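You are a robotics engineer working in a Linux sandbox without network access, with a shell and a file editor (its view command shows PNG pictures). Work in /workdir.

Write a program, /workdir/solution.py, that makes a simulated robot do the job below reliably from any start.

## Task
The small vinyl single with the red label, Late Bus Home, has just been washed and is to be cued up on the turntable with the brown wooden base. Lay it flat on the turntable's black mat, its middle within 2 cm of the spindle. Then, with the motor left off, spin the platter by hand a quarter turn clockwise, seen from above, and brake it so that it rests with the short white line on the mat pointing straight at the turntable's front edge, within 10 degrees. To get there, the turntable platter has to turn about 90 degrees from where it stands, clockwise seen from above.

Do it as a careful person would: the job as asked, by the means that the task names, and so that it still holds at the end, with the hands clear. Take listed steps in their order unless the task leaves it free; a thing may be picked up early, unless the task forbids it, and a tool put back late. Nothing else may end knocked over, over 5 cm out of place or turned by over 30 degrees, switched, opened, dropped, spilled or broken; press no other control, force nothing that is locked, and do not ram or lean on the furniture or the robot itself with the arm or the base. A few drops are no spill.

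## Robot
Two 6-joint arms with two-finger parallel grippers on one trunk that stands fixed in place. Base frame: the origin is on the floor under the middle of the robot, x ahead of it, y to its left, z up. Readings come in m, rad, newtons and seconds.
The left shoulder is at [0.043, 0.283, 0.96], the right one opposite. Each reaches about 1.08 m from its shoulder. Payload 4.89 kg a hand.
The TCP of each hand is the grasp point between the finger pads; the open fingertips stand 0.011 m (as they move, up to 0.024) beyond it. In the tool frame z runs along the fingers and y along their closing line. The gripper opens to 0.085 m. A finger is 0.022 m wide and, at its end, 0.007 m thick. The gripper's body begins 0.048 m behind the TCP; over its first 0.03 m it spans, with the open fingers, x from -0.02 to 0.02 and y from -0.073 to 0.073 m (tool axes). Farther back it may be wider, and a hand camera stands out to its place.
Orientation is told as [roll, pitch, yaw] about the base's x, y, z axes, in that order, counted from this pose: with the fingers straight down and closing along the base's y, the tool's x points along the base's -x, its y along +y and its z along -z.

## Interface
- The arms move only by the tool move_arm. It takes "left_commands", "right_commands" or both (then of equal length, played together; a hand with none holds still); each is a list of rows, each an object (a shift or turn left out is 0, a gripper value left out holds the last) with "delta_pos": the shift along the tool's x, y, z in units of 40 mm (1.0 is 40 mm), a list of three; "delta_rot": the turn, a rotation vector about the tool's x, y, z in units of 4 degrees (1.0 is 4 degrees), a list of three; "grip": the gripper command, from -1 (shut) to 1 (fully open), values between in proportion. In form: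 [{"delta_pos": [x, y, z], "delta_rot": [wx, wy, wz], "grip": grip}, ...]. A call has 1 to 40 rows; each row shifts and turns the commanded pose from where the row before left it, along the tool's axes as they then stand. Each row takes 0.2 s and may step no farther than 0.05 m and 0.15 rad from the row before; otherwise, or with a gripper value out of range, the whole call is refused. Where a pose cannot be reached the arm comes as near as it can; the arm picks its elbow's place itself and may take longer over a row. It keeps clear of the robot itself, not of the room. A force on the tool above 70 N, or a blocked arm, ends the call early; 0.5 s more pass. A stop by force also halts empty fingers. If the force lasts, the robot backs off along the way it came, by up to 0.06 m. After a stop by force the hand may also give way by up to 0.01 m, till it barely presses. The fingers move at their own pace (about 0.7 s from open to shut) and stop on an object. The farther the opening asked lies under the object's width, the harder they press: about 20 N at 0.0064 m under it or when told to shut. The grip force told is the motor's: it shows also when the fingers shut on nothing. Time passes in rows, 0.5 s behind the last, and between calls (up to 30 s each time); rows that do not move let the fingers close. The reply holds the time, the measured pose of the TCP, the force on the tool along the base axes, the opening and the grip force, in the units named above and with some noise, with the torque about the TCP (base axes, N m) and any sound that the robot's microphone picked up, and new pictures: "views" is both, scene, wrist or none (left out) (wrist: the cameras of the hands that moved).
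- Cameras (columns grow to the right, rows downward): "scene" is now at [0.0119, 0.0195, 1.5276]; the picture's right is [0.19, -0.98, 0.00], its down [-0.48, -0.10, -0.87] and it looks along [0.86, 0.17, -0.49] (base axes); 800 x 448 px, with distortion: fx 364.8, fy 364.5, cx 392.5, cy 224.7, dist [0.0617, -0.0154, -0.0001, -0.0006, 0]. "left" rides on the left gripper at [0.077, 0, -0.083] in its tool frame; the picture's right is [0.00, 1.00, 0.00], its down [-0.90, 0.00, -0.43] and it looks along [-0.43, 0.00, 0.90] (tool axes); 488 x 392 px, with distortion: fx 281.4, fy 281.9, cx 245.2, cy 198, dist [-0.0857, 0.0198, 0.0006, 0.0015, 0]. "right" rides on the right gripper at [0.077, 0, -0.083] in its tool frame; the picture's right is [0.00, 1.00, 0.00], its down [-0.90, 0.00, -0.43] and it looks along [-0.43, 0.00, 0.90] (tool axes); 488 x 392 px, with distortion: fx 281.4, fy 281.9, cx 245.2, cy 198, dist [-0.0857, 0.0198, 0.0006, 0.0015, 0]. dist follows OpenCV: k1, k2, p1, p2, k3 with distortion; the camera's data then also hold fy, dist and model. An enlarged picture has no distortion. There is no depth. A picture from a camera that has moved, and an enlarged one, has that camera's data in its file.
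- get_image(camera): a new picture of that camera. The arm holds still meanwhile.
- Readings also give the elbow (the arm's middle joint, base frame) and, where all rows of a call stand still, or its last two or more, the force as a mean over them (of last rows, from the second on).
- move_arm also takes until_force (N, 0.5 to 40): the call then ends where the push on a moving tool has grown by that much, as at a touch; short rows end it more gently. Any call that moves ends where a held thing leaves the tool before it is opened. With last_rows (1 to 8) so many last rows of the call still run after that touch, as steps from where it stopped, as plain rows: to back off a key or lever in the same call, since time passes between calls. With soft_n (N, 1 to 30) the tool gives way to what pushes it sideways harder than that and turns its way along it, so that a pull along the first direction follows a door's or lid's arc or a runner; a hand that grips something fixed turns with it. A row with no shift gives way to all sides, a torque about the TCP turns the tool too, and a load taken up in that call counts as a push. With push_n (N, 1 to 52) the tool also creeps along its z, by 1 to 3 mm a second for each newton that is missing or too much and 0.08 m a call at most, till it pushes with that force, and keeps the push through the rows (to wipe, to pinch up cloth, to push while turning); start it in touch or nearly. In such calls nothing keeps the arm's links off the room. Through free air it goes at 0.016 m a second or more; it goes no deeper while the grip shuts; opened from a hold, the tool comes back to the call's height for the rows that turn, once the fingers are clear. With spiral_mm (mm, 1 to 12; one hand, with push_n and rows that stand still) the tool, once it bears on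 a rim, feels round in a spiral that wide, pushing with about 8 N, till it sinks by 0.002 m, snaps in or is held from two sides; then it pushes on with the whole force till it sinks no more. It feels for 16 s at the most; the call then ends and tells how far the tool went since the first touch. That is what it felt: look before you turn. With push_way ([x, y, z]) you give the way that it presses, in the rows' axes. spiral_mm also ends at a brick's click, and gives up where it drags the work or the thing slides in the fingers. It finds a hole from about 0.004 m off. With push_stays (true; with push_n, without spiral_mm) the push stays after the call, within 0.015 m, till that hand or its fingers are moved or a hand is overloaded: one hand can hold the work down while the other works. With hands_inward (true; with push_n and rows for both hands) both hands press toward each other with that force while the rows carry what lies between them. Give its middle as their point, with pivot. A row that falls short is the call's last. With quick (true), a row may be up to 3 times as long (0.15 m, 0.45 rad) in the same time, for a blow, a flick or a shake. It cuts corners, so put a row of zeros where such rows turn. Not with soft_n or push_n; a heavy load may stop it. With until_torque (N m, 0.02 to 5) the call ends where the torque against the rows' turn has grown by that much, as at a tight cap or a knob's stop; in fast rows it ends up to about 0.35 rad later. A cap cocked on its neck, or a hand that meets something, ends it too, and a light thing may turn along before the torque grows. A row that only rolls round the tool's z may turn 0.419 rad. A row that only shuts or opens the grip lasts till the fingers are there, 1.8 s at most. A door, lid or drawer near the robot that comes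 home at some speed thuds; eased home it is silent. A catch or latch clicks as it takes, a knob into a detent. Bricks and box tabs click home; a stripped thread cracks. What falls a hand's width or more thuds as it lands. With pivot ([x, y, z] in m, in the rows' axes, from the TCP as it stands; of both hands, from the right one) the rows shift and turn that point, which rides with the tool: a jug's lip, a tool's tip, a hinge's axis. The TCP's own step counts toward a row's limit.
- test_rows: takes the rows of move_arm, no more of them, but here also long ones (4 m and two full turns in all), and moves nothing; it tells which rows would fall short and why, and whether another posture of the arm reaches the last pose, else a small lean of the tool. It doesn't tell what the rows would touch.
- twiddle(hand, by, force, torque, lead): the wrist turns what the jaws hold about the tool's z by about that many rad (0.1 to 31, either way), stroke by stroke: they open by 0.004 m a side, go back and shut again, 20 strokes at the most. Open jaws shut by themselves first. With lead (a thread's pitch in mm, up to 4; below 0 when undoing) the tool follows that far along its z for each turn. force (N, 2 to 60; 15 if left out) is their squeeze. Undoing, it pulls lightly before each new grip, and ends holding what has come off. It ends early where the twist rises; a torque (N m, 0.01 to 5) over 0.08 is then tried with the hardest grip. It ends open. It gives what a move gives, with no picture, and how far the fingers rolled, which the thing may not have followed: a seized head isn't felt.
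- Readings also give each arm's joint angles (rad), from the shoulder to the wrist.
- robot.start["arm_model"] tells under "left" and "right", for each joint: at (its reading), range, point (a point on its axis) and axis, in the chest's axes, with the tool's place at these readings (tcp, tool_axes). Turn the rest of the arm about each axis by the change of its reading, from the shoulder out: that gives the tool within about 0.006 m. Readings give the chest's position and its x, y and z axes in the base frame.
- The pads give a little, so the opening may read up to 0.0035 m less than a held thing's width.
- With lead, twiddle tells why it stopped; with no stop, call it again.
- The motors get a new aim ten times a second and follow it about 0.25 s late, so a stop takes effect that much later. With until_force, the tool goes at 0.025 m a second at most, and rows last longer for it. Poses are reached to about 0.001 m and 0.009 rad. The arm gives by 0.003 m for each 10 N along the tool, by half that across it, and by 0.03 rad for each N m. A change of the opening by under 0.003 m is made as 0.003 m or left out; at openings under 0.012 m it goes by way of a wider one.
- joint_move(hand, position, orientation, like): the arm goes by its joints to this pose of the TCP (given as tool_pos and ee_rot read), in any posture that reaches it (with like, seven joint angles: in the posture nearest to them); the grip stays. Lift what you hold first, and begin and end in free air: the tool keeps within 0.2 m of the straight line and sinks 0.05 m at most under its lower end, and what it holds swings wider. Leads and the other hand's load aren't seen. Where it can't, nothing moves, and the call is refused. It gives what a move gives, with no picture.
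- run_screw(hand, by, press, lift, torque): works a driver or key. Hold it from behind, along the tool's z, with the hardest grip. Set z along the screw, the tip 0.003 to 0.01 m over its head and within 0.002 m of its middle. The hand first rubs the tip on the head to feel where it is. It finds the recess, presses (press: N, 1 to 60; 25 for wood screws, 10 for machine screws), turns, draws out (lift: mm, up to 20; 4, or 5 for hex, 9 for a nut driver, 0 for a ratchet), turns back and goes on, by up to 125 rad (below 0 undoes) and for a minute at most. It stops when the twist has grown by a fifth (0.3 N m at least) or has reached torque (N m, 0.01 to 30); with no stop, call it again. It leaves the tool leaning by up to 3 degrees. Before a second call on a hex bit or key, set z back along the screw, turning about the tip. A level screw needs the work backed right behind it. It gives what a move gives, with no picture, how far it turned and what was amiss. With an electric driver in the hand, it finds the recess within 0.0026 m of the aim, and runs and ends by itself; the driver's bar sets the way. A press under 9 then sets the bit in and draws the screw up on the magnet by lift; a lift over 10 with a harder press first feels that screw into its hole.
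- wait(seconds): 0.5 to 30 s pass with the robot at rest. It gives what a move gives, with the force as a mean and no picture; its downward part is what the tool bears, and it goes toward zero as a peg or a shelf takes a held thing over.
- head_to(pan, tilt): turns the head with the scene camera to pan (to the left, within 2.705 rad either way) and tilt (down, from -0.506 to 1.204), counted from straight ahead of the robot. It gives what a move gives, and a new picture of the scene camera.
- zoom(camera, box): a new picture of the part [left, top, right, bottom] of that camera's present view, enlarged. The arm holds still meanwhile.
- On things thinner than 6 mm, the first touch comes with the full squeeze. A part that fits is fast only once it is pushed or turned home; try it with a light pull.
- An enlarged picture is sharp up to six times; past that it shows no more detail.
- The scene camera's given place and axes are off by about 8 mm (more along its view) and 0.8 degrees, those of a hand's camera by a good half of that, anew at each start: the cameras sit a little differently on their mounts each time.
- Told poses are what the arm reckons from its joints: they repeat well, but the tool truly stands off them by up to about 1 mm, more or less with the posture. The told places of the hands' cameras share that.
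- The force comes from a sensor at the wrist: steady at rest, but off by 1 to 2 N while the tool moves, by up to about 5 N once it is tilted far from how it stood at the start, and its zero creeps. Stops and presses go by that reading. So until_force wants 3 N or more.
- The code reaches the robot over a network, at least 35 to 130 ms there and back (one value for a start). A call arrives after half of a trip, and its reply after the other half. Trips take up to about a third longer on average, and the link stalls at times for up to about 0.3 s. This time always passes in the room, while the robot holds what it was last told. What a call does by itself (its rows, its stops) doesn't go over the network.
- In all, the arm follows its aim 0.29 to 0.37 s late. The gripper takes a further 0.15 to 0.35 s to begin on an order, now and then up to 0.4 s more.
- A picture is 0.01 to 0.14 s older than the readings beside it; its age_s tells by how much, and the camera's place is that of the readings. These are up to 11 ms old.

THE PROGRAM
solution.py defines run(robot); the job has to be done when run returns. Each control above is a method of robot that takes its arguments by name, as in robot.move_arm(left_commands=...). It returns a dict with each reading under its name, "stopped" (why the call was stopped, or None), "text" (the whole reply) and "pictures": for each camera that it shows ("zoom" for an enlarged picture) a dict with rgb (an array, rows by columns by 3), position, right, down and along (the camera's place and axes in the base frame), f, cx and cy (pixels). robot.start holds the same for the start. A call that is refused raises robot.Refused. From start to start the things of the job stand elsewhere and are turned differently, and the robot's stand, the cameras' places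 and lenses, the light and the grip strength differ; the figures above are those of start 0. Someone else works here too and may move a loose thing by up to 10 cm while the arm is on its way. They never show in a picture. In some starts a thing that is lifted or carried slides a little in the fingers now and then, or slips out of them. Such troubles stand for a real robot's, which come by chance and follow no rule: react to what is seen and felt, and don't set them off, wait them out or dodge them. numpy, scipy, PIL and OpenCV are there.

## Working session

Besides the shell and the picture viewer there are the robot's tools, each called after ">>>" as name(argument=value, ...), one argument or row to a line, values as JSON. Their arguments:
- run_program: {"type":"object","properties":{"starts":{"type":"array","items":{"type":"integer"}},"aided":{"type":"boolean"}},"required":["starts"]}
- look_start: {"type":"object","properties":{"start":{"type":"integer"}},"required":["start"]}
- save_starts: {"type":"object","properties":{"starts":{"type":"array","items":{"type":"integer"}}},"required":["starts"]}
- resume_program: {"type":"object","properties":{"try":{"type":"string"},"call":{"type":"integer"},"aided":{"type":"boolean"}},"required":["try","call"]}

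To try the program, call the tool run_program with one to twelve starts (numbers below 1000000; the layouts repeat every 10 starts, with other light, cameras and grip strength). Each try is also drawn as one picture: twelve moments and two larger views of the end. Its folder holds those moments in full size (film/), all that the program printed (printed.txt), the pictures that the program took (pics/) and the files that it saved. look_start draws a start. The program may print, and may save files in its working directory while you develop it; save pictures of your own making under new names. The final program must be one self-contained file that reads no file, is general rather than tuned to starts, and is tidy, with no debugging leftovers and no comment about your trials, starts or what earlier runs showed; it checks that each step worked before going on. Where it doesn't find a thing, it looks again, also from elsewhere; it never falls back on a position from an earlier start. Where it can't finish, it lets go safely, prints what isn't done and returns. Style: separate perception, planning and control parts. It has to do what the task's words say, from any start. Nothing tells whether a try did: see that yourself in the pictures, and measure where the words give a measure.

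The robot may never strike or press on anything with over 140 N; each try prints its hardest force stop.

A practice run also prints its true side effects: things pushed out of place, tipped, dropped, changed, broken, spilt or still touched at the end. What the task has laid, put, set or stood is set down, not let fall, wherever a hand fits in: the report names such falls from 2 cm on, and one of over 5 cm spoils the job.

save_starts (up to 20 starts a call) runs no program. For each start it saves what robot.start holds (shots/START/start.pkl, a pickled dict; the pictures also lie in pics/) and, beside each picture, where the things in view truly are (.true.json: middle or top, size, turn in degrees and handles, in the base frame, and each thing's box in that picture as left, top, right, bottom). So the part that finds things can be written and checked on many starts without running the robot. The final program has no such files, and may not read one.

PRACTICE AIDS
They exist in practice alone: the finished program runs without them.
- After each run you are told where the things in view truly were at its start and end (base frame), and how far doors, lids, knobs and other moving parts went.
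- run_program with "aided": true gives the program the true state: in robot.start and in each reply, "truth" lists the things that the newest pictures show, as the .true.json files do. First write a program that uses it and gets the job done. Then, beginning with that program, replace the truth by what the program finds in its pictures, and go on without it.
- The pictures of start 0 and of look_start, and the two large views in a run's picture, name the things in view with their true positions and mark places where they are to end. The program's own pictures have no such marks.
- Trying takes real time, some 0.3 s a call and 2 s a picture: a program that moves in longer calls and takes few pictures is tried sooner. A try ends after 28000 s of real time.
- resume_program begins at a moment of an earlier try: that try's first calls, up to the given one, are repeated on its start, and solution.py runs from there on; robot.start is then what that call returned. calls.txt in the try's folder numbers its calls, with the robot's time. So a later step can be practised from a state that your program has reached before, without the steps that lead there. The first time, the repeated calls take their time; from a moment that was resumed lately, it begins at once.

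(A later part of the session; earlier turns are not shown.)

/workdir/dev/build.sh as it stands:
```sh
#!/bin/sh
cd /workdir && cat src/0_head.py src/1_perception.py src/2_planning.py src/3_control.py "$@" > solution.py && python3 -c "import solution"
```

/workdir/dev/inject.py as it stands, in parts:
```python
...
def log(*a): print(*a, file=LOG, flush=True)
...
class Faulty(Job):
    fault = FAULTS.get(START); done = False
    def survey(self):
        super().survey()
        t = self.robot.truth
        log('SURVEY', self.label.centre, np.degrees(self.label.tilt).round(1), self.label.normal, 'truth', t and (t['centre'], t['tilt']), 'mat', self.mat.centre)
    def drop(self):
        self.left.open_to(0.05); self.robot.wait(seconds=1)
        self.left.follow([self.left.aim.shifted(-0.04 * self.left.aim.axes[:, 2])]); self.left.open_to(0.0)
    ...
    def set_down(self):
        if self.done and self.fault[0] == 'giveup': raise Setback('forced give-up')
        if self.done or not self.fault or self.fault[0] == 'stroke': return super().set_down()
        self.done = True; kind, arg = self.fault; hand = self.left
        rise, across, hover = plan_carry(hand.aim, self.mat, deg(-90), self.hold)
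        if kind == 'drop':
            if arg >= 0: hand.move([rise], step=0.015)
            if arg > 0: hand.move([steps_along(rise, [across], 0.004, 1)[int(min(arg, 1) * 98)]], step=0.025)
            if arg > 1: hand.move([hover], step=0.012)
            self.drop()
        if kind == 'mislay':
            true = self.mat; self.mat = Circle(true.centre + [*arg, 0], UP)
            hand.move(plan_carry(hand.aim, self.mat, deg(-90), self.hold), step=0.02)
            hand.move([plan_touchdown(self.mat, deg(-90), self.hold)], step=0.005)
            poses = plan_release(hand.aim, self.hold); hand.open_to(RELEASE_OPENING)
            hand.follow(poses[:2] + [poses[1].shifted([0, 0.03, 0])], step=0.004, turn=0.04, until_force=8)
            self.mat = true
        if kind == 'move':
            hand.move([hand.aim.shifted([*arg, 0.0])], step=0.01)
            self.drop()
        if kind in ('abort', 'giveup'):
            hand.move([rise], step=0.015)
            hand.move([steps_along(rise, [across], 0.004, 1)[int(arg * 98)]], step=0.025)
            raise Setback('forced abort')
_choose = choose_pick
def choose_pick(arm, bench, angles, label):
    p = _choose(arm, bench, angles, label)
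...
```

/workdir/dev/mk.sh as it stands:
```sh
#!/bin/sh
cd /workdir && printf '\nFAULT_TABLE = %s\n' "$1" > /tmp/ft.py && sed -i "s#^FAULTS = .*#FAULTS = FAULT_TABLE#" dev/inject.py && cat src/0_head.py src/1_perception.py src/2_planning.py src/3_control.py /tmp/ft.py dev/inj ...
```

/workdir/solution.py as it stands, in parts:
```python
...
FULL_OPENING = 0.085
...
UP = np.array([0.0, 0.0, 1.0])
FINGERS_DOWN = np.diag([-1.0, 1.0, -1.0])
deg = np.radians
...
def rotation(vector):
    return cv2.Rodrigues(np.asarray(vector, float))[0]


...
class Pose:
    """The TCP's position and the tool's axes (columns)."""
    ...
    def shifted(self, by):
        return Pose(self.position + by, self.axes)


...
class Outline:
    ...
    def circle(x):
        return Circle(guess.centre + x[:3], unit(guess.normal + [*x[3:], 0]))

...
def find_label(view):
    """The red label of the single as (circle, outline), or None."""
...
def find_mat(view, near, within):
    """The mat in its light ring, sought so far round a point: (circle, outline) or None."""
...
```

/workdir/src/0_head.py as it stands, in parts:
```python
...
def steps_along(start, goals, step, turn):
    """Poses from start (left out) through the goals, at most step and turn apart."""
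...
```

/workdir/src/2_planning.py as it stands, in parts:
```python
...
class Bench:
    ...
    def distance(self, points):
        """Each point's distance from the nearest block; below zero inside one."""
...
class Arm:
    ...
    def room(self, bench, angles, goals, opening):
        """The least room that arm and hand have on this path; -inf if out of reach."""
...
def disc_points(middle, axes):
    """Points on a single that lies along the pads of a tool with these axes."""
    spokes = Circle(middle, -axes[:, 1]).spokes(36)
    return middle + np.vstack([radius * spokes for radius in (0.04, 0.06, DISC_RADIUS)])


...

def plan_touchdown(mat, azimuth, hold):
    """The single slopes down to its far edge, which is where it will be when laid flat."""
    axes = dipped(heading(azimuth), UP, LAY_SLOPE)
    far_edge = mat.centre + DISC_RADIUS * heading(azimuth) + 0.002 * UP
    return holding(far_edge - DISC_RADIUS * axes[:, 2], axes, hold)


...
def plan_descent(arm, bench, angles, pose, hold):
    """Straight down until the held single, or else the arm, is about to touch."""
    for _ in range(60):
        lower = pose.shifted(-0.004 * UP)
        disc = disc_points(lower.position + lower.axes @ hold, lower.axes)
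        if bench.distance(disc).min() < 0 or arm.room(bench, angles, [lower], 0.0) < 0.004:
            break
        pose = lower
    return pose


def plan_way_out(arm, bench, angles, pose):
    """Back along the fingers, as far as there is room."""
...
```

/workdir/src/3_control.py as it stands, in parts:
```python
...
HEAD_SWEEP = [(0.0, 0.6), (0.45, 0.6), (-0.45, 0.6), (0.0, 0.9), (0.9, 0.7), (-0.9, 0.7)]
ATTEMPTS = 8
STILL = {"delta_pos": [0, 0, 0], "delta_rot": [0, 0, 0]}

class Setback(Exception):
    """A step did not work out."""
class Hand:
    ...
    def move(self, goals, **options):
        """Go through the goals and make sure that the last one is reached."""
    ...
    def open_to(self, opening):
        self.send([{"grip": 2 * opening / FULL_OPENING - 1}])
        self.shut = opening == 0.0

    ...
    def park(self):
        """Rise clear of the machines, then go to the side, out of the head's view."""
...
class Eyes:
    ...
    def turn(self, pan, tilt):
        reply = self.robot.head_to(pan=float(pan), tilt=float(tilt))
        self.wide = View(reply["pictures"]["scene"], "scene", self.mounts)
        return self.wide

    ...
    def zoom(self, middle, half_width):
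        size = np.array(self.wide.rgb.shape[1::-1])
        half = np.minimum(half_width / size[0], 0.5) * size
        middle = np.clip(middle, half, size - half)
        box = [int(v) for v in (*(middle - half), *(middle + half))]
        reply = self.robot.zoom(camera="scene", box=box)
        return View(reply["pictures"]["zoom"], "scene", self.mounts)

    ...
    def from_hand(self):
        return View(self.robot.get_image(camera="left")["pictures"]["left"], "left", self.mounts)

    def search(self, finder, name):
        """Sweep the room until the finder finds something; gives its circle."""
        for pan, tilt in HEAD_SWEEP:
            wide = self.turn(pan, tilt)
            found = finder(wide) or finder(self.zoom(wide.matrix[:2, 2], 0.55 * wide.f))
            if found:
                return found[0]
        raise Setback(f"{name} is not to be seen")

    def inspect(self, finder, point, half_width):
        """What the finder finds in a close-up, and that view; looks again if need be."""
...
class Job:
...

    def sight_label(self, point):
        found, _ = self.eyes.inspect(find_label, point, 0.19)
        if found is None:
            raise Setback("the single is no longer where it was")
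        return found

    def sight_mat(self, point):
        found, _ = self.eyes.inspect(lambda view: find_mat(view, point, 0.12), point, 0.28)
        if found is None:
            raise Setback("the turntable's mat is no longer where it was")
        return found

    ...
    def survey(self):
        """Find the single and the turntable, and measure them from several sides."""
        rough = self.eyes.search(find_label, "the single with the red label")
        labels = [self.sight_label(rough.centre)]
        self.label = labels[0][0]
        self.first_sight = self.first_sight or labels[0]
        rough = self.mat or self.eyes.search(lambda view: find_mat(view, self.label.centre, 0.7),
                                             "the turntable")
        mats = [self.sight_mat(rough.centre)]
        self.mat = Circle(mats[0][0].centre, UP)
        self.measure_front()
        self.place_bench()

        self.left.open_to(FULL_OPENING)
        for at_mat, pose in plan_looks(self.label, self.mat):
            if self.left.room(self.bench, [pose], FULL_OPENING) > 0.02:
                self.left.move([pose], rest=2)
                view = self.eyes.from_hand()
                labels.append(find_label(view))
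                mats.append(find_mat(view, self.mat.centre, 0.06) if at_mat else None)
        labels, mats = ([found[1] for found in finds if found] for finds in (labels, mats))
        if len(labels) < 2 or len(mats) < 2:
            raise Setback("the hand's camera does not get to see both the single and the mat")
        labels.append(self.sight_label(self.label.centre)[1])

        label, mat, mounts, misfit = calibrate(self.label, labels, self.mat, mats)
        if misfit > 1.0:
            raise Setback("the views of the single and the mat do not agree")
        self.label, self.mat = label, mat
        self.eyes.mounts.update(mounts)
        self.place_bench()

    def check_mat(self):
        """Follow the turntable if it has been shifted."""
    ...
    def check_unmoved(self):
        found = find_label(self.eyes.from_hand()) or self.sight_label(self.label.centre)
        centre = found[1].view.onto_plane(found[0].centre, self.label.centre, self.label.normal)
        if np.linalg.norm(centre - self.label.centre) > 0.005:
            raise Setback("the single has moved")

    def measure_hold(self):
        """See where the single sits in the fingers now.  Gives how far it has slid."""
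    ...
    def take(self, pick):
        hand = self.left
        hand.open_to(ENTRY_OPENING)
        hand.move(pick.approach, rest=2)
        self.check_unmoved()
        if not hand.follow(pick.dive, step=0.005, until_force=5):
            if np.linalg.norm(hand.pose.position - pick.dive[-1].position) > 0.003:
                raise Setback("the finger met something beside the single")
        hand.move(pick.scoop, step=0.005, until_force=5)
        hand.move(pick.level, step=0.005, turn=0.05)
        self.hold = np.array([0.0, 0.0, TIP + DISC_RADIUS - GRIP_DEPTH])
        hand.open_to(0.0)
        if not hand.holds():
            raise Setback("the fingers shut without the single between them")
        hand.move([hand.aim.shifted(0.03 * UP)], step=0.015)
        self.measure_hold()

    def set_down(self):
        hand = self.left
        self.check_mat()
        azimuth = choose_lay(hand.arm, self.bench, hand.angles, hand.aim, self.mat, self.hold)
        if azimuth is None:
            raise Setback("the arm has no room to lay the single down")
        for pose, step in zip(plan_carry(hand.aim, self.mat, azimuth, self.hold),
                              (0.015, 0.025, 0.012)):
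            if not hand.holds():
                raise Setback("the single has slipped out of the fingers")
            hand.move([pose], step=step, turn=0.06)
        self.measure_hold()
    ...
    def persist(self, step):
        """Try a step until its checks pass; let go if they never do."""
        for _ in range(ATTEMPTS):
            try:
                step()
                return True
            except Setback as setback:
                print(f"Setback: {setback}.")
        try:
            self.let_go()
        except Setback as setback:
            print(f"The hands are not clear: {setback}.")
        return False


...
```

View /tmp/m407.png

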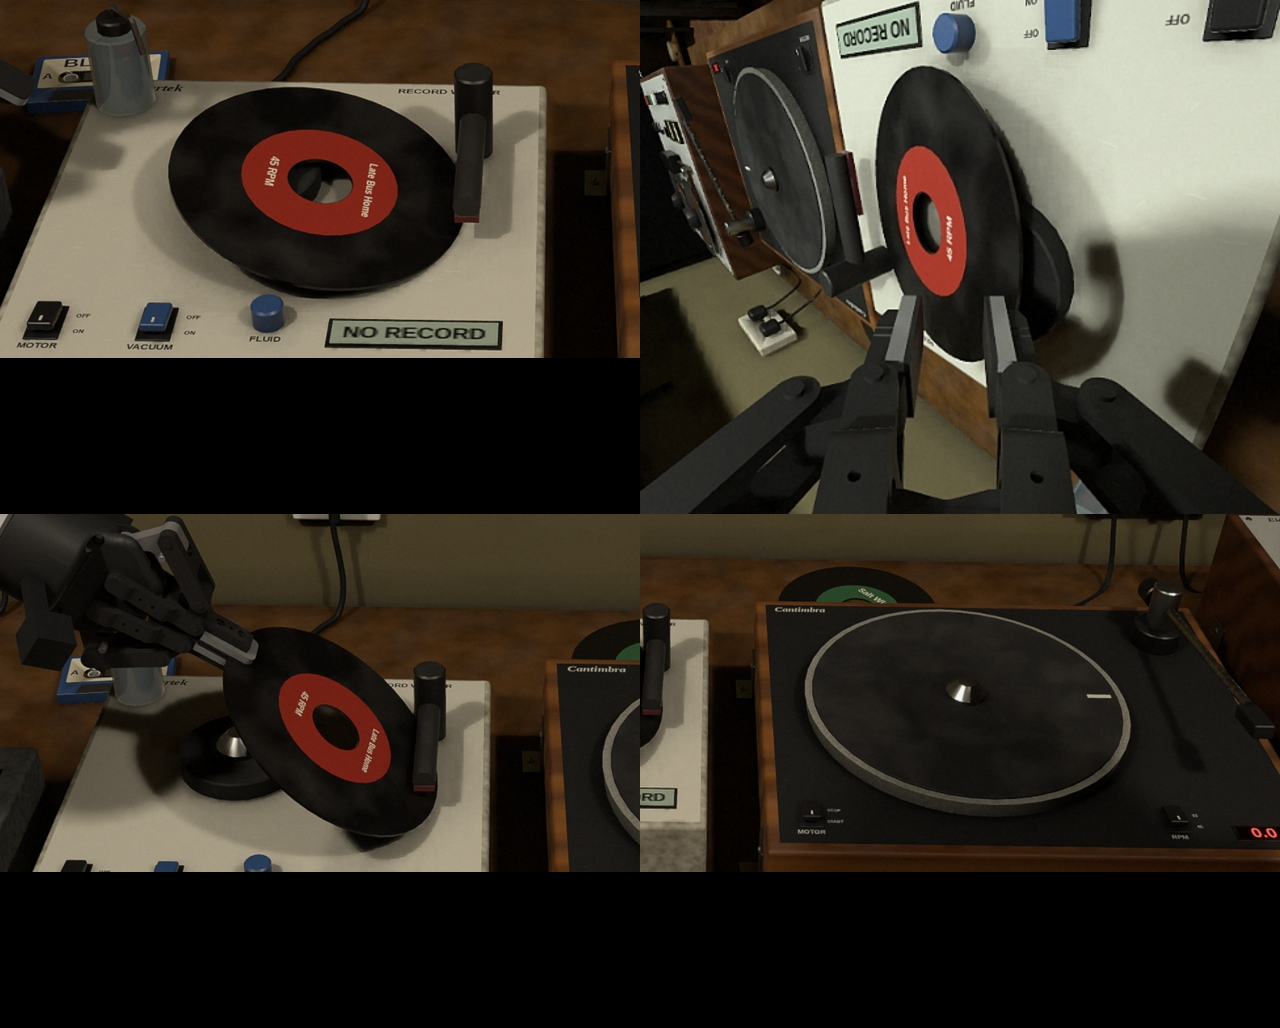

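```bash
cd /workdir && python3 - <<'EOF'
def sub(path, pairs):
    s = open(path).read()
    for a, b in pairs:
        assert s.count(a) == 1, a
        s = s.replace(a, b)
    open(path, 'w').write(s)

sub('src/2_planning.py', [
('''def plan_touchdown(mat, azimuth, hold):
''', '''def clearance(bench, pose, hold):
    """How far the held single is from what stands on the bench."""
    return bench.distance(disc_points(pose.position + pose.axes @ hold, pose.axes)).min()


def plan_touchdown(mat, azimuth, hold):
'''),
('''        disc = disc_points(lower.position + lower.axes @ hold, lower.axes)
        if bench.distance(disc).min() < 0 or arm.room(bench, angles, [lower], 0.0) < 0.004:
''', '''        if clearance(bench, lower, hold) < 0 or arm.room(bench, angles, [lower], 0.0) < 0.004:
'''),
])

sub('src/3_control.py', [
('''ATTEMPTS = 8
''', '''VANTAGES = [Pose(np.array([0.6, y, 1.22]), rotation([0, -deg(20), 0]) @ FINGERS_DOWN)
            for y in (0.45, 0.15, -0.15)]
ATTEMPTS = 8
'''),
('''    def search(self, finder, name):
        """Sweep the room until the finder finds something; gives its circle."""
        for pan, tilt in HEAD_SWEEP:
            wide = self.turn(pan, tilt)
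            found = finder(wide) or finder(self.zoom(wide.matrix[:2, 2], 0.55 * wide.f))
            if found:
                return found[0]
        raise Setback(f"{name} is not to be seen")

''', '''    def sweep(self):
        """One picture after another, plain and enlarged, as the head turns round the room."""
        for pan, tilt in HEAD_SWEEP:
            wide = self.turn(pan, tilt)
            yield wide
            yield self.zoom(wide.matrix[:2, 2], 0.55 * wide.f)

'''),
('''    def sight_label(self, point):
        found, _ = self.eyes.inspect(find_label, point, 0.19)
        if found is None:
            raise Setback("the single is no longer where it was")
        return found

''', '''    def views_around(self):
        """Pictures of the room: from the head, then from the left hand, held high."""
        yield from self.eyes.sweep()
        self.left.open_to(FULL_OPENING)
        for pose in VANTAGES:
            self.left.move([pose], rest=2)
            yield self.eyes.from_hand()

    def search(self, finder, name):
        """Look round until the finder finds something."""
        found = next(filter(None, map(finder, self.views_around())), None)
        self.left.park()
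        if found is None:
            raise Setback(f"{name} is not to be seen")
        return found

    def sight_label(self, point):
        """The label as the head sees it near this point, or None."""
        return self.eyes.inspect(find_label, point, 0.19)[0]

'''),
('''        rough = self.eyes.search(find_label, "the single with the red label")
        labels = [self.sight_label(rough.centre)]
''', '''        glimpse = self.search(find_label, "the single with the red label")
        labels = [self.sight_label(glimpse[0].centre) or glimpse]
'''),
('''        rough = self.mat or self.eyes.search(lambda view: find_mat(view, self.label.centre, 0.7),
                                             "the turntable")
        mats = [self.sight_mat(rough.centre)]
''', '''        glimpse = self.search(lambda view: find_mat(view, self.label.centre, 0.7), "the turntable")
        mats = [self.sight_mat(glimpse[0].centre)]
'''),
('''        labels, mats = ([found[1] for found in finds if found] for finds in (labels, mats))
        if len(labels) < 2 or len(mats) < 2:
            raise Setback("the hand's camera does not get to see both the single and the mat")
        labels.append(self.sight_label(self.label.centre)[1])

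''', '''        if not any(labels[1:]) or not any(mats[1:]):
            raise Setback("the hand's camera does not get to see both the single and the mat")
        labels.append(self.sight_label(self.label.centre))

        labels, mats = ([found[1] for found in finds if found] for finds in (labels, mats))
'''),
('''        found = find_label(self.eyes.from_hand()) or self.sight_label(self.label.centre)
        centre''', '''        found = find_label(self.eyes.from_hand()) or self.sight_label(self.label.centre)
        if found is None:
            raise Setback("the single is no longer where it was")
        centre'''),
('''        hand.move([hand.aim.shifted(0.03 * UP)], step=0.015)
        self.measure_hold()

    def set_down(self):
        hand = self.left
        self.check_mat()
''', '''        hand.move([hand.aim.shifted(0.03 * UP)], step=0.015)

    def draw_clear(self):
        """Draw the single out lengthwise if its far edge may be caught under something."""
        hand = self.left
        if clearance(self.bench, hand.aim, self.hold) < 0.02:
            hand.move([plan_way_out(hand.arm, self.bench, hand.angles, hand.aim)], step=0.005)

    def set_down(self):
        hand = self.left
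        self.draw_clear()
        self.measure_hold()
        self.check_mat()
'''),
('''            except Setback as setback:
                print(f"Setback: {setback}.")
''', '''            except (Setback, self.robot.Refused) as setback:
                print(f"Setback: {setback}.")
'''),
])
EOF
sh dev/build.sh && awk 'length>100' solution.py; grep -n "search\|sight_label" solution.py
```

```text
214:    span is the half-width of the search in pixels; accept judges the colours just inside
886:    def search(self, finder, name):
894:    def sight_label(self, point):
918:        glimpse = self.search(find_label, "the single with the red label")
919:        labels = [self.sight_label(glimpse[0].centre) or glimpse]
922:        glimpse = self.search(lambda view: find_mat(view, self.label.centre, 0.7), "the turntable")
937:        labels.append(self.sight_label(self.label.centre))
957:        found = find_label(self.eyes.from_hand()) or self.sight_label(self.label.centre)
```

```bash
cd /workdir && python3 - <<'EOF'
s = open('src/3_control.py').read()
a = '''        glimpse = self.search(lambda view: find_mat(view, self.label.centre, 0.7), "the turntable")
        mats = [self.sight_mat(glimpse[0].centre)]
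'''
b = '''        rough = self.mat or self.search(lambda view: find_mat(view, self.label.centre, 0.7),
                                        "the turntable")[0]
        mats = [self.sight_mat(rough.centre)]
'''
assert s.count(a) == 1
open('src/3_control.py', 'w').write(s.replace(a, b))

s = open('dev/inject.py').read()
s = s.replace("""    def survey(self):
        super().survey()
""", """    def survey(self):
        global BLIND
        BLIND = bool(self.fault and self.fault[0] == 'blind')
        try: super().survey()
        finally: BLIND = False
""")
s = s.replace("self.fault[0] == 'stroke': return super().set_down()", "self.fault[0] in ('stroke', 'blind'): return super().set_down()")
s = s.replace("_choose = choose_pick\n", """BLIND = False
_find_label = find_label
def find_label(view): return None if BLIND and view.camera == 'scene' else _find_label(view)
_clearance = clearance
def clearance(*a):
    c = _clearance(*a); log('CLEARANCE', round(c, 4)); return c
_choose = choose_pick
""")
s = s.replace("""        if kind in ('abort', 'giveup'):""", """        if kind == 'loosen':
            hand.move([rise], step=0.015)
            hand.move([steps_along(rise, [across], 0.004, 1)[40]], step=0.025)
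            hand.open_to(arg); self.robot.wait(seconds=0.5); hand.shut = True
            return super().set_down()
        if kind in ('abort', 'giveup'):""")
open('dev/inject.py', 'w').write(s)
EOF
sh dev/mk.sh "{407:('move',(-0.02,-0.05)),410:('blind',0),418:('blind',0),411:('move',(0.0,-0.07)),412:('loosen',0.012),413:('drop',0.2)}" && echo built
```

```text
built
```

>>> run_program(
  starts=[407,410,418,411,412,413],
  aided=true,
)

```text
start 407: the program ran to its end; ended at 144 s after 96 calls; force stops 0; side effects: none; picture: runs/014_start407/film.png
truly, at the start (base frame, m): vinyl single middle [0.8, 0.17, 0.933], turned 180.0 degrees; turntable mat top [0.81, -0.23, 0.914], turned -90.0 degrees; turntable platter middle [0.81, -0.23, 0.906], turned to 0.0 degrees (shut 0.0, open 360.0); washer vacuum switch middle [0.675, 0.2, 0.922], turned to -7.0 degrees (shut -7.0, open 7.0); washer motor switch middle [0.675, 0.26, 0.922], turned to -7.0 degrees (shut -7.0, open 7.0); fluid pump button middle [0.678, 0.14, 0.923], slid to -0.0 (shut 0.0, open 0.008); turntable speed switch middle [0.675, -0.37, 0.902], turned to -7.0 degrees (shut -7.0, open 7.0); duplicator rewind button middle [0.689, 0.36, 0.898], slid to -0.0 (shut 0.0, open 0.003); turntable motor switch middle [0.675, -0.09, 0.902], turned to -7.0 degrees (shut -7.0, open 7.0); washer platter middle [0.8, 0.17, 0.926], turned to 0.0 degrees (shut 0.0, open 360.0); copy start button middle [0.689, 0.395, 0.898], slid to -0.0 (shut 0.0, open 0.003); velvet lip middle [0.768, 0.035, 0.937], slid to -0.0 (shut 0.0, open 0.003); record washer middle [0.78, 0.14, 0.905], turned -90.0 degrees; suction wand middle [0.819, 0.035, 0.947], turned to 0.0 degrees (shut 0.0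, open 72.0)
truly, at the end (base frame, m): vinyl single middle [0.808, -0.232, 0.915], turned 90.0 degrees; turntable mat top [0.81, -0.23, 0.914], turned -180.0 degrees; turntable platter middle [0.81, -0.23, 0.906], turned to 89.8 degrees (shut 0.0, open 360.0); record level knob middle [0.698, -0.595, 0.967], turned to 135.0 degrees (shut 0.0, open 270.0); turntable speed switch middle [0.675, -0.37, 0.902], turned to -7.0 degrees (shut -7.0, open 7.0); duplicator power switch middle [0.687, 0.575, 0.9], turned to -7.0 degrees (shut -7.0, open 7.0); copy start button middle [0.689, 0.395, 0.898], slid to -0.0 (shut 0.0, open 0.003); duplicator rewind button middle [0.689, 0.36, 0.898], slid to -0.0 (shut 0.0, open 0.003); tape machine rewind button middle [0.7, -0.715, 0.962], slid to -0.0 (shut 0.0, open 0.003); washer motor switch middle [0.675, 0.26, 0.922], turned to -7.0 degrees (shut -7.0, open 7.0); erase button middle [0.68, 0.69, 0.888], slid to -0.0 (shut 0.0, open 0.003); tape machine fast forward button middle [0.7, -0.761, 0.962], slid to -0.0 (shut 0.0, open 0.003)
truly, parts that move: turntable platter turns from 0 (shut) to 360 (open) degrees: 0 at the start, -0.1 to 90 on the way, 89.8 at the end; washer vacuum switch turns from -7 (shut) to 7 (open) degrees: -7 at the start, -7 to -7 on the way, -7 at the end; washer motor switch turns from -7 (shut) to 7 (open) degrees: -7 at the start, -7 to -7 on the way, -7 at the end; fluid pump button slides from 0 (shut) to 8 (open) mm: -0 at the start, -0 to -0 on the way, -0 at the end; turntable speed switch turns from -7 (shut) to 7 (open) degrees: -7 at the start, -7 to -7 on the way, -7 at the end; duplicator rewind button slides from 0 (shut) to 3 (open) mm: -0 at the start, -0 to -0 on the way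, -0 at the end; turntable motor switch turns from -7 (shut) to 7 (open) degrees: -7 at the start, -7 to -7 on the way, -7 at the end; washer platter turns from 0 (shut) to 360 (open) degrees: 0 at the start, 0 to 0 on the way, 0 at the end
FAULT ('move', (-0.02, -0.05))
Setback: forced drop.
Setback: the left hand was stopped: stopped in row 5 (left hand): the held thing left the tool; the commanded pose is now the measured one.
Done: the single lies on the mat and the white line points at the front.

start 410: the program ran to its end; ended at 240 s after 190 calls; force stops 0; side effects: none; picture: runs/014_start410/film.png
truly, at the start (base frame, m): vinyl single middle [0.8, 0.22, 0.933], turned -180.0 degrees; turntable mat top [0.81, -0.18, 0.914], turned -90.0 degrees; turntable platter middle [0.81, -0.18, 0.906], turned to 0.0 degrees (shut 0.0, open 360.0); turntable motor switch middle [0.675, -0.04, 0.902], turned to -7.0 degrees (shut -7.0, open 7.0); turntable speed switch middle [0.675, -0.32, 0.902], turned to -7.0 degrees (shut -7.0, open 7.0); washer vacuum switch middle [0.675, 0.25, 0.922], turned to -7.0 degrees (shut -7.0, open 7.0); fluid pump button middle [0.678, 0.19, 0.923], slid to -0.0 (shut 0.0, open 0.008); washer motor switch middle [0.675, 0.31, 0.922], turned to -7.0 degrees (shut -7.0, open 7.0); duplicator rewind button middle [0.689, 0.41, 0.898], slid to -0.0 (shut 0.0, open 0.003); velvet lip middle [0.768, 0.085, 0.937], slid to -0.0 (shut 0.0, open 0.003); washer platter middle [0.8, 0.22, 0.926], turned to 0.0 degrees (shut 0.0, open 360.0); copy start button middle [0.689, 0.445, 0.898], slid to -0.0 (shut 0.0, open 0.003); tone arm middle [0.84, -0.38, 0.948], turned to 9.0 degrees (shut 0.0, open 9.0);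 suction wand middle [0.819, 0.085, 0.947], turned to 0.0 degrees (shut 0.0, open 72.0); record washer middle [0.78, 0.19, 0.905], turned -90.0 degrees; record level knob middle [0.698, -0.545, 0.967], turned to 135.0 degrees (shut 0.0, open 270.0)
truly, at the end (base frame, m): vinyl single middle [0.808, -0.18, 0.915], turned 90.0 degrees; turntable mat top [0.81, -0.18, 0.914], turned -179.0 degrees; turntable platter middle [0.81, -0.18, 0.906], turned to 88.8 degrees (shut 0.0, open 360.0); record level knob middle [0.698, -0.545, 0.967], turned to 135.0 degrees (shut 0.0, open 270.0); copy start button middle [0.689, 0.445, 0.898], slid to -0.0 (shut 0.0, open 0.003); duplicator rewind button middle [0.689, 0.41, 0.898], slid to -0.0 (shut 0.0, open 0.003); tape machine rewind button middle [0.7, -0.665, 0.962], slid to -0.0 (shut 0.0, open 0.003); washer motor switch middle [0.675, 0.31, 0.922], turned to -7.0 degrees (shut -7.0, open 7.0); turntable speed switch middle [0.675, -0.32, 0.902], turned to -7.0 degrees (shut -7.0, open 7.0); duplicator power switch middle [0.687, 0.625, 0.9], turned to -7.0 degrees (shut -7.0, open 7.0); tape machine fast forward button middle [0.7, -0.711, 0.962], slid to -0.0 (shut 0.0, open 0.003); washer vacuum switch middle [0.675, 0.25, 0.922], turned to -7.0 degrees (shut -7.0, open 7.0); tape machine play button middle [0.7, -0.757, 0.962], slid to -0.0 (shut 0.0, open 0.003)
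truly, parts that move: turntable platter turns from 0 (shut) to 360 (open) degrees: 0 at the start, -0.2 to 89.1 on the way, 88.8 at the end; turntable motor switch turns from -7 (shut) to 7 (open) degrees: -7 at the start, -7 to -7 on the way, -7 at the end; turntable speed switch turns from -7 (shut) to 7 (open) degrees: -7 at the start, -7 to -7 on the way, -7 at the end; washer vacuum switch turns from -7 (shut) to 7 (open) degrees: -7 at the start, -7 to -7 on the way, -7 at the end; fluid pump button slides from 0 (shut) to 8 (open) mm: -0 at the start, -0 to -0 on the way, -0 at the end; washer motor switch turns from -7 (shut) to 7 (open) degrees: -7 at the start, -7 to -7 on the way, -7 at the end; duplicator rewind button slides from 0 (shut) to 3 (open) mm: -0 at the start, -0 to -0 on the way, -0 at the end; velvet lip slides from 0 (shut) to 3 (open) mm: -0 at the start, -0 to -0 on the way, -0 at the end
FAULT ('blind', 0)
Setback: the left hand was stopped: stopped in row 6 (left hand): the held thing left the tool; the commanded pose is now the measured one.
Setback: the single has moved.
Done: the single lies on the mat and the white line points at the front.

start 418: the program ran to its end; ended at 115 s after 82 calls; force stops 0; side effects: none; picture: runs/014_start418/film.png
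truly, at the start (base frame, m): vinyl single middle [0.85, 0.17, 0.933], turned -180.0 degrees; turntable mat top [0.86, -0.23, 0.914], turned -90.0 degrees; turntable platter middle [0.86, -0.23, 0.906], turned to 0.0 degrees (shut 0.0, open 360.0); fluid pump button middle [0.728, 0.14, 0.923], slid to -0.0 (shut 0.0, open 0.008); washer vacuum switch middle [0.725, 0.2, 0.922], turned to -7.0 degrees (shut -7.0, open 7.0); turntable motor switch middle [0.725, -0.09, 0.902], turned to -7.0 degrees (shut -7.0, open 7.0); washer motor switch middle [0.725, 0.26, 0.922], turned to -7.0 degrees (shut -7.0, open 7.0)
truly, at the end (base frame, m): vinyl single middle [0.858, -0.231, 0.915], turned 90.0 degrees; turntable mat top [0.86, -0.23, 0.914], turned -180.0 degrees; turntable platter middle [0.86, -0.23, 0.906], turned to 89.5 degrees (shut 0.0, open 360.0); record level knob middle [0.748, -0.595, 0.967], turned to 135.0 degrees (shut 0.0, open 270.0); turntable speed switch middle [0.725, -0.37, 0.902], turned to -7.0 degrees (shut -7.0, open 7.0); copy start button middle [0.739, 0.395, 0.898], slid to -0.0 (shut 0.0, open 0.003); duplicator rewind button middle [0.739, 0.36, 0.898], slid to -0.0 (shut 0.0, open 0.003); tape machine rewind button middle [0.75, -0.715, 0.962], slid to -0.0 (shut 0.0, open 0.003)
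truly, parts that move: turntable platter turns from 0 (shut) to 360 (open) degrees: 0 at the start, -0.2 to 89.8 on the way, 89.5 at the end; fluid pump button slides from 0 (shut) to 8 (open) mm: -0 at the start, -0 to -0 on the way, -0 at the end; washer vacuum switch turns from -7 (shut) to 7 (open) degrees: -7 at the start, -7 to -7 on the way, -7 at the end; turntable motor switch turns from -7 (shut) to 7 (open) degrees: -7 at the start, -7 to -7 on the way, -7 at the end; washer motor switch turns from -7 (shut) to 7 (open) degrees: -7 at the start, -7 to -7 on the way, -7 at the end; duplicator power switch turns from -7 (shut) to 7 (open) degrees: -7 at the start, -7 to -7 on the way, -7 at the end; copy start button slides from 0 (shut) to 3 (open) mm: -0 at the start, -0 to -0 on the way, -0 at the end; duplicator rewind button slides from 0 (shut) to 3 (open) mm: -0 at the start, -0 to -0 on the way, -0 at the end
FAULT ('blind', 0)
Done: the single lies on the mat and the white line points at the front.

start 411: the program ran to its end; ended at 103 s after 63 calls; force stops 0; side effects: none; picture: runs/014_start411/film.png
truly, at the start (base frame, m): vinyl single middle [0.8, 0.17, 0.933], turned 180.0 degrees; turntable mat top [0.81, -0.23, 0.914], turned -90.0 degrees; turntable platter middle [0.81, -0.23, 0.906], turned to 0.0 degrees (shut 0.0, open 360.0); washer vacuum switch middle [0.675, 0.2, 0.922], turned to -7.0 degrees (shut -7.0, open 7.0); washer motor switch middle [0.675, 0.26, 0.922], turned to -7.0 degrees (shut -7.0, open 7.0); fluid pump button middle [0.678, 0.14, 0.923], slid to -0.0 (shut 0.0, open 0.008); duplicator rewind button middle [0.689, 0.36, 0.898], slid to -0.0 (shut 0.0, open 0.003); turntable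 speed switch middle [0.675, -0.37, 0.902], turned to -7.0 degrees (shut -7.0, open 7.0); copy start button middle [0.689, 0.395, 0.898], slid to -0.0 (shut 0.0, open 0.003); washer platter middle [0.8, 0.17, 0.926], turned to -0.0 degrees (shut 0.0, open 360.0); velvet lip middle [0.768, 0.035, 0.937], slid to -0.0 (shut 0.0, open 0.003); turntable motor switch middle [0.675, -0.09, 0.902], turned to -7.0 degrees (shut -7.0, open 7.0); record washer middle [0.78, 0.14, 0.905], turned -90.0 degrees; suction wand middle [0.819, 0.035, 0.947], turned to 0.0 degrees (shut 0.0, open 72.0); tone arm middle [0.84, -0.43, 0.948], turned to 9.0 degrees (shut 0.0, open 9.0); record level knob middle [0.698, -0.595, 0.967], turned to 135.0 degrees (shut 0.0, open 270.0)
truly, at the end (base frame, m): vinyl single middle [0.81, -0.229, 0.915], turned 97.0 degrees; turntable mat top [0.81, -0.23, 0.914], turned -178.0 degrees; turntable platter middle [0.81, -0.23, 0.906], turned to 88.3 degrees (shut 0.0, open 360.0); record level knob middle [0.698, -0.595, 0.967], turned to 135.0 degrees (shut 0.0, open 270.0); turntable speed switch middle [0.675, -0.37, 0.902], turned to -7.0 degrees (shut -7.0, open 7.0); duplicator power switch middle [0.687, 0.575, 0.9], turned to -7.0 degrees (shut -7.0, open 7.0); copy start button middle [0.689, 0.395, 0.898], slid to -0.0 (shut 0.0, open 0.003); duplicator rewind button middle [0.689, 0.36, 0.898], slid to -0.0 (shut 0.0, open 0.003); tape machine rewind button middle [0.7, -0.715, 0.962], slid to -0.0 (shut 0.0, open 0.003); washer motor switch middle [0.675, 0.26, 0.922], turned to -7.0 degrees (shut -7.0, open 7.0); erase button middle [0.68, 0.69, 0.888], slid to -0.0 (shut 0.0, open 0.003); tape machine fast forward button middle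 [0.7, -0.761, 0.962], slid to -0.0 (shut 0.0, open 0.003)
truly, parts that move: turntable platter turns from 0 (shut) to 360 (open) degrees: 0 at the start, -0.2 to 88.5 on the way, 88.3 at the end; washer vacuum switch turns from -7 (shut) to 7 (open) degrees: -7 at the start, -7 to -7 on the way, -7 at the end; washer motor switch turns from -7 (shut) to 7 (open) degrees: -7 at the start, -7 to -7 on the way, -7 at the end; fluid pump button slides from 0 (shut) to 8 (open) mm: -0 at the start, -0 to -0 on the way, -0 at the end; duplicator rewind button slides from 0 (shut) to 3 (open) mm: -0 at the start, -0 to -0 on the way, -0 at the end; turntable speed switch turns from -7 (shut) to 7 (open) degrees: -7 at the start, -7 to -7 on the way, -7 at the end; copy start button slides from 0 (shut) to 3 (open) mm: -0 at the start, -0 to -0 on the way, -0 at the end; washer platter turns from 0 (shut) to 360 (open) degrees: -0 at the start, -0 to 0.1 on the way, 0.1 at the end
FAULT ('move', (0.0, -0.07))
Setback: forced drop.
Done: the single lies on the mat and the white line points at the front.

start 412: the program ran to its end; ended at 139 s after 90 calls; force stops 0; side effects: none; picture: runs/014_start412/film.png
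truly, at the start (base frame, m): vinyl single middle [0.8, 0.22, 0.933], turned -180.0 degrees; turntable mat top [0.81, -0.18, 0.914], turned -90.0 degrees; turntable platter middle [0.81, -0.18, 0.906], turned to 0.0 degrees (shut 0.0, open 360.0); fluid pump button middle [0.678, 0.19, 0.923], slid to -0.0 (shut 0.0, open 0.008); washer vacuum switch middle [0.675, 0.25, 0.922], turned to -7.0 degrees (shut -7.0, open 7.0); washer motor switch middle [0.675, 0.31, 0.922], turned to -7.0 degrees (shut -7.0, open 7.0); turntable motor switch middle [0.675, -0.04, 0.902], turned to -7.0 degrees (shut -7.0, open 7.0); turntable speed switch middle [0.675, -0.32, 0.902], turned to -7.0 degrees (shut -7.0, open 7.0); velvet lip middle [0.768, 0.085, 0.937], slid to -0.0 (shut 0.0, open 0.003)
truly, at the end (base frame, m): vinyl single middle [0.812, -0.18, 0.915], turned 76.0 degrees; turntable mat top [0.81, -0.18, 0.914], turned -179.0 degrees; turntable platter middle [0.81, -0.18, 0.906], turned to 89.4 degrees (shut 0.0, open 360.0); record level knob middle [0.698, -0.545, 0.967], turned to 135.0 degrees (shut 0.0, open 270.0); copy start button middle [0.689, 0.445, 0.898], slid to -0.0 (shut 0.0, open 0.003); tape machine rewind button middle [0.7, -0.665, 0.962], slid to -0.0 (shut 0.0, open 0.003); duplicator rewind button middle [0.689, 0.41, 0.898], slid to -0.0 (shut 0.0, open 0.003); washer motor switch middle [0.675, 0.31, 0.922], turned to -7.0 degrees (shut -7.0, open 7.0); turntable speed switch middle [0.675, -0.32, 0.902], turned to -7.0 degrees (shut -7.0, open 7.0); duplicator power switch middle [0.687, 0.625, 0.9], turned to -7.0 degrees (shut -7.0, open 7.0); tape machine fast forward button middle [0.7, -0.711, 0.962], slid to -0.0 (shut 0.0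, open 0.003); washer vacuum switch middle [0.675, 0.25, 0.922], turned to -7.0 degrees (shut -7.0, open 7.0); tape machine play button middle [0.7, -0.757, 0.962], slid to -0.0 (shut 0.0, open 0.003)
truly, parts that move: turntable platter turns from 0 (shut) to 360 (open) degrees: 0 at the start, 0 to 89.9 on the way, 89.4 at the end; fluid pump button slides from 0 (shut) to 8 (open) mm: -0 at the start, -0 to -0 on the way, -0 at the end; washer vacuum switch turns from -7 (shut) to 7 (open) degrees: -7 at the start, -7 to -7 on the way, -7 at the end; washer motor switch turns from -7 (shut) to 7 (open) degrees: -7 at the start, -7 to -7 on the way, -7 at the end; turntable motor switch turns from -7 (shut) to 7 (open) degrees: -7 at the start, -7 to -7 on the way, -7 at the end; turntable speed switch turns from -7 (shut) to 7 (open) degrees: -7 at the start, -7 to -7 on the way, -7 at the end; velvet lip slides from 0 (shut) to 3 (open) mm: -0 at the start, -0 to -0 on the way, -0 at the end; copy start button slides from 0 (shut) to 3 (open) mm: -0 at the start, -0 to -0 on the way, -0 at the end
FAULT ('loosen', 0.012)
Setback: the single has slipped out of the fingers.
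Done: the single lies on the mat and the white line points at the front.

start 413: the program ran to its end; ended at 147 s after 91 calls; force stops 0; side effects: none; picture: runs/014_start413/film.png
truly, at the start (base frame, m): vinyl single middle [0.8, 0.22, 0.933], turned 180.0 degrees; turntable mat top [0.81, -0.18, 0.914], turned -90.0 degrees; turntable platter middle [0.81, -0.18, 0.906], turned to 0.0 degrees (shut 0.0, open 360.0); fluid pump button middle [0.678, 0.19, 0.923], slid to -0.0 (shut 0.0, open 0.008); washer vacuum switch middle [0.675, 0.25, 0.922], turned to -7.0 degrees (shut -7.0, open 7.0); washer motor switch middle [0.675, 0.31, 0.922], turned to -7.0 degrees (shut -7.0, open 7.0); velvet lip middle [0.768, 0.085, 0.937], slid to -0.0 (shut 0.0, open 0.003); washer platter middle [0.8, 0.22, 0.926], turned to 0.0 degrees (shut 0.0, open 360.0); duplicator rewind button middle [0.689, 0.41, 0.898], slid to -0.0 (shut 0.0, open 0.003); record washer middle [0.78, 0.19, 0.905], turned -90.0 degrees; suction wand middle [0.819, 0.085, 0.947], turned to 0.0 degrees (shut 0.0, open 72.0); copy start button middle [0.689, 0.445, 0.898], slid to -0.0 (shut 0.0, open 0.003); turntable speed switch middle [0.675, -0.32, 0.902], turned to -7.0 degrees (shut -7.0, open 7.0); turntable motor switch middle [0.675, -0.04, 0.902], turned to -7.0 degrees (shut -7.0, open 7.0); record level knob middle [0.698, -0.545, 0.967], turned to 135.0 degrees (shut 0.0, open 270.0); tone arm middle [0.84, -0.38, 0.948], turned to 9.0 degrees (shut 0.0, open 9.0)
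truly, at the end (base frame, m): vinyl single middle [0.808, -0.182, 0.915], turned -21.0 degrees; turntable mat top [0.81, -0.18, 0.914], turned -179.0 degrees; turntable platter middle [0.81, -0.18, 0.906], turned to 89.4 degrees (shut 0.0, open 360.0); record level knob middle [0.698, -0.545, 0.967], turned to 135.0 degrees (shut 0.0, open 270.0); copy start button middle [0.689, 0.445, 0.898], slid to -0.0 (shut 0.0, open 0.003); duplicator rewind button middle [0.689, 0.41, 0.898], slid to -0.0 (shut 0.0, open 0.003); tape machine rewind button middle [0.7, -0.665, 0.962], slid to -0.0 (shut 0.0, open 0.003); washer motor switch middle [0.675, 0.31, 0.922], turned to -7.0 degrees (shut -7.0, open 7.0); turntable speed switch middle [0.675, -0.32, 0.902], turned to -7.0 degrees (shut -7.0, open 7.0); duplicator power switch middle [0.687, 0.625, 0.9], turned to -7.0 degrees (shut -7.0, open 7.0); tape machine fast forward button middle [0.7, -0.711, 0.962], slid to -0.0 (shut 0.0, open 0.003); washer vacuum switch middle [0.675, 0.25, 0.922], turned to -7.0 degrees (shut -7.0, open 7.0); tape machine play button middle [0.7, -0.757, 0.962], slid to -0.0 (shut 0.0, open 0.003)
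truly, parts that move: turntable platter turns from 0 (shut) to 360 (open) degrees: 0 at the start, 0 to 89.5 on the way, 89.4 at the end; fluid pump button slides from 0 (shut) to 8 (open) mm: -0 at the start, -0 to -0 on the way, -0 at the end; washer vacuum switch turns from -7 (shut) to 7 (open) degrees: -7 at the start, -7 to -7 on the way, -7 at the end; washer motor switch turns from -7 (shut) to 7 (open) degrees: -7 at the start, -7 to -7 on the way, -7 at the end; velvet lip slides from 0 (shut) to 3 (open) mm: -0 at the start, -0 to -0 on the way, -0 at the end; washer platter turns from 0 (shut) to 360 (open) degrees: 0 at the start, -3.5 to 0.8 on the way, -3.5 at the end; duplicator rewind button slides from 0 (shut) to 3 (open) mm: -0 at the start, -0 to -0 on the way, -0 at the end; suction wand turns from 0 (shut) to 72 (open) degrees: 0 at the start, 0 to 0 on the way, 0 at the end
FAULT ('drop', 0.2)
Setback: forced drop.
Done: the single lies on the mat and the white line points at the front.
```

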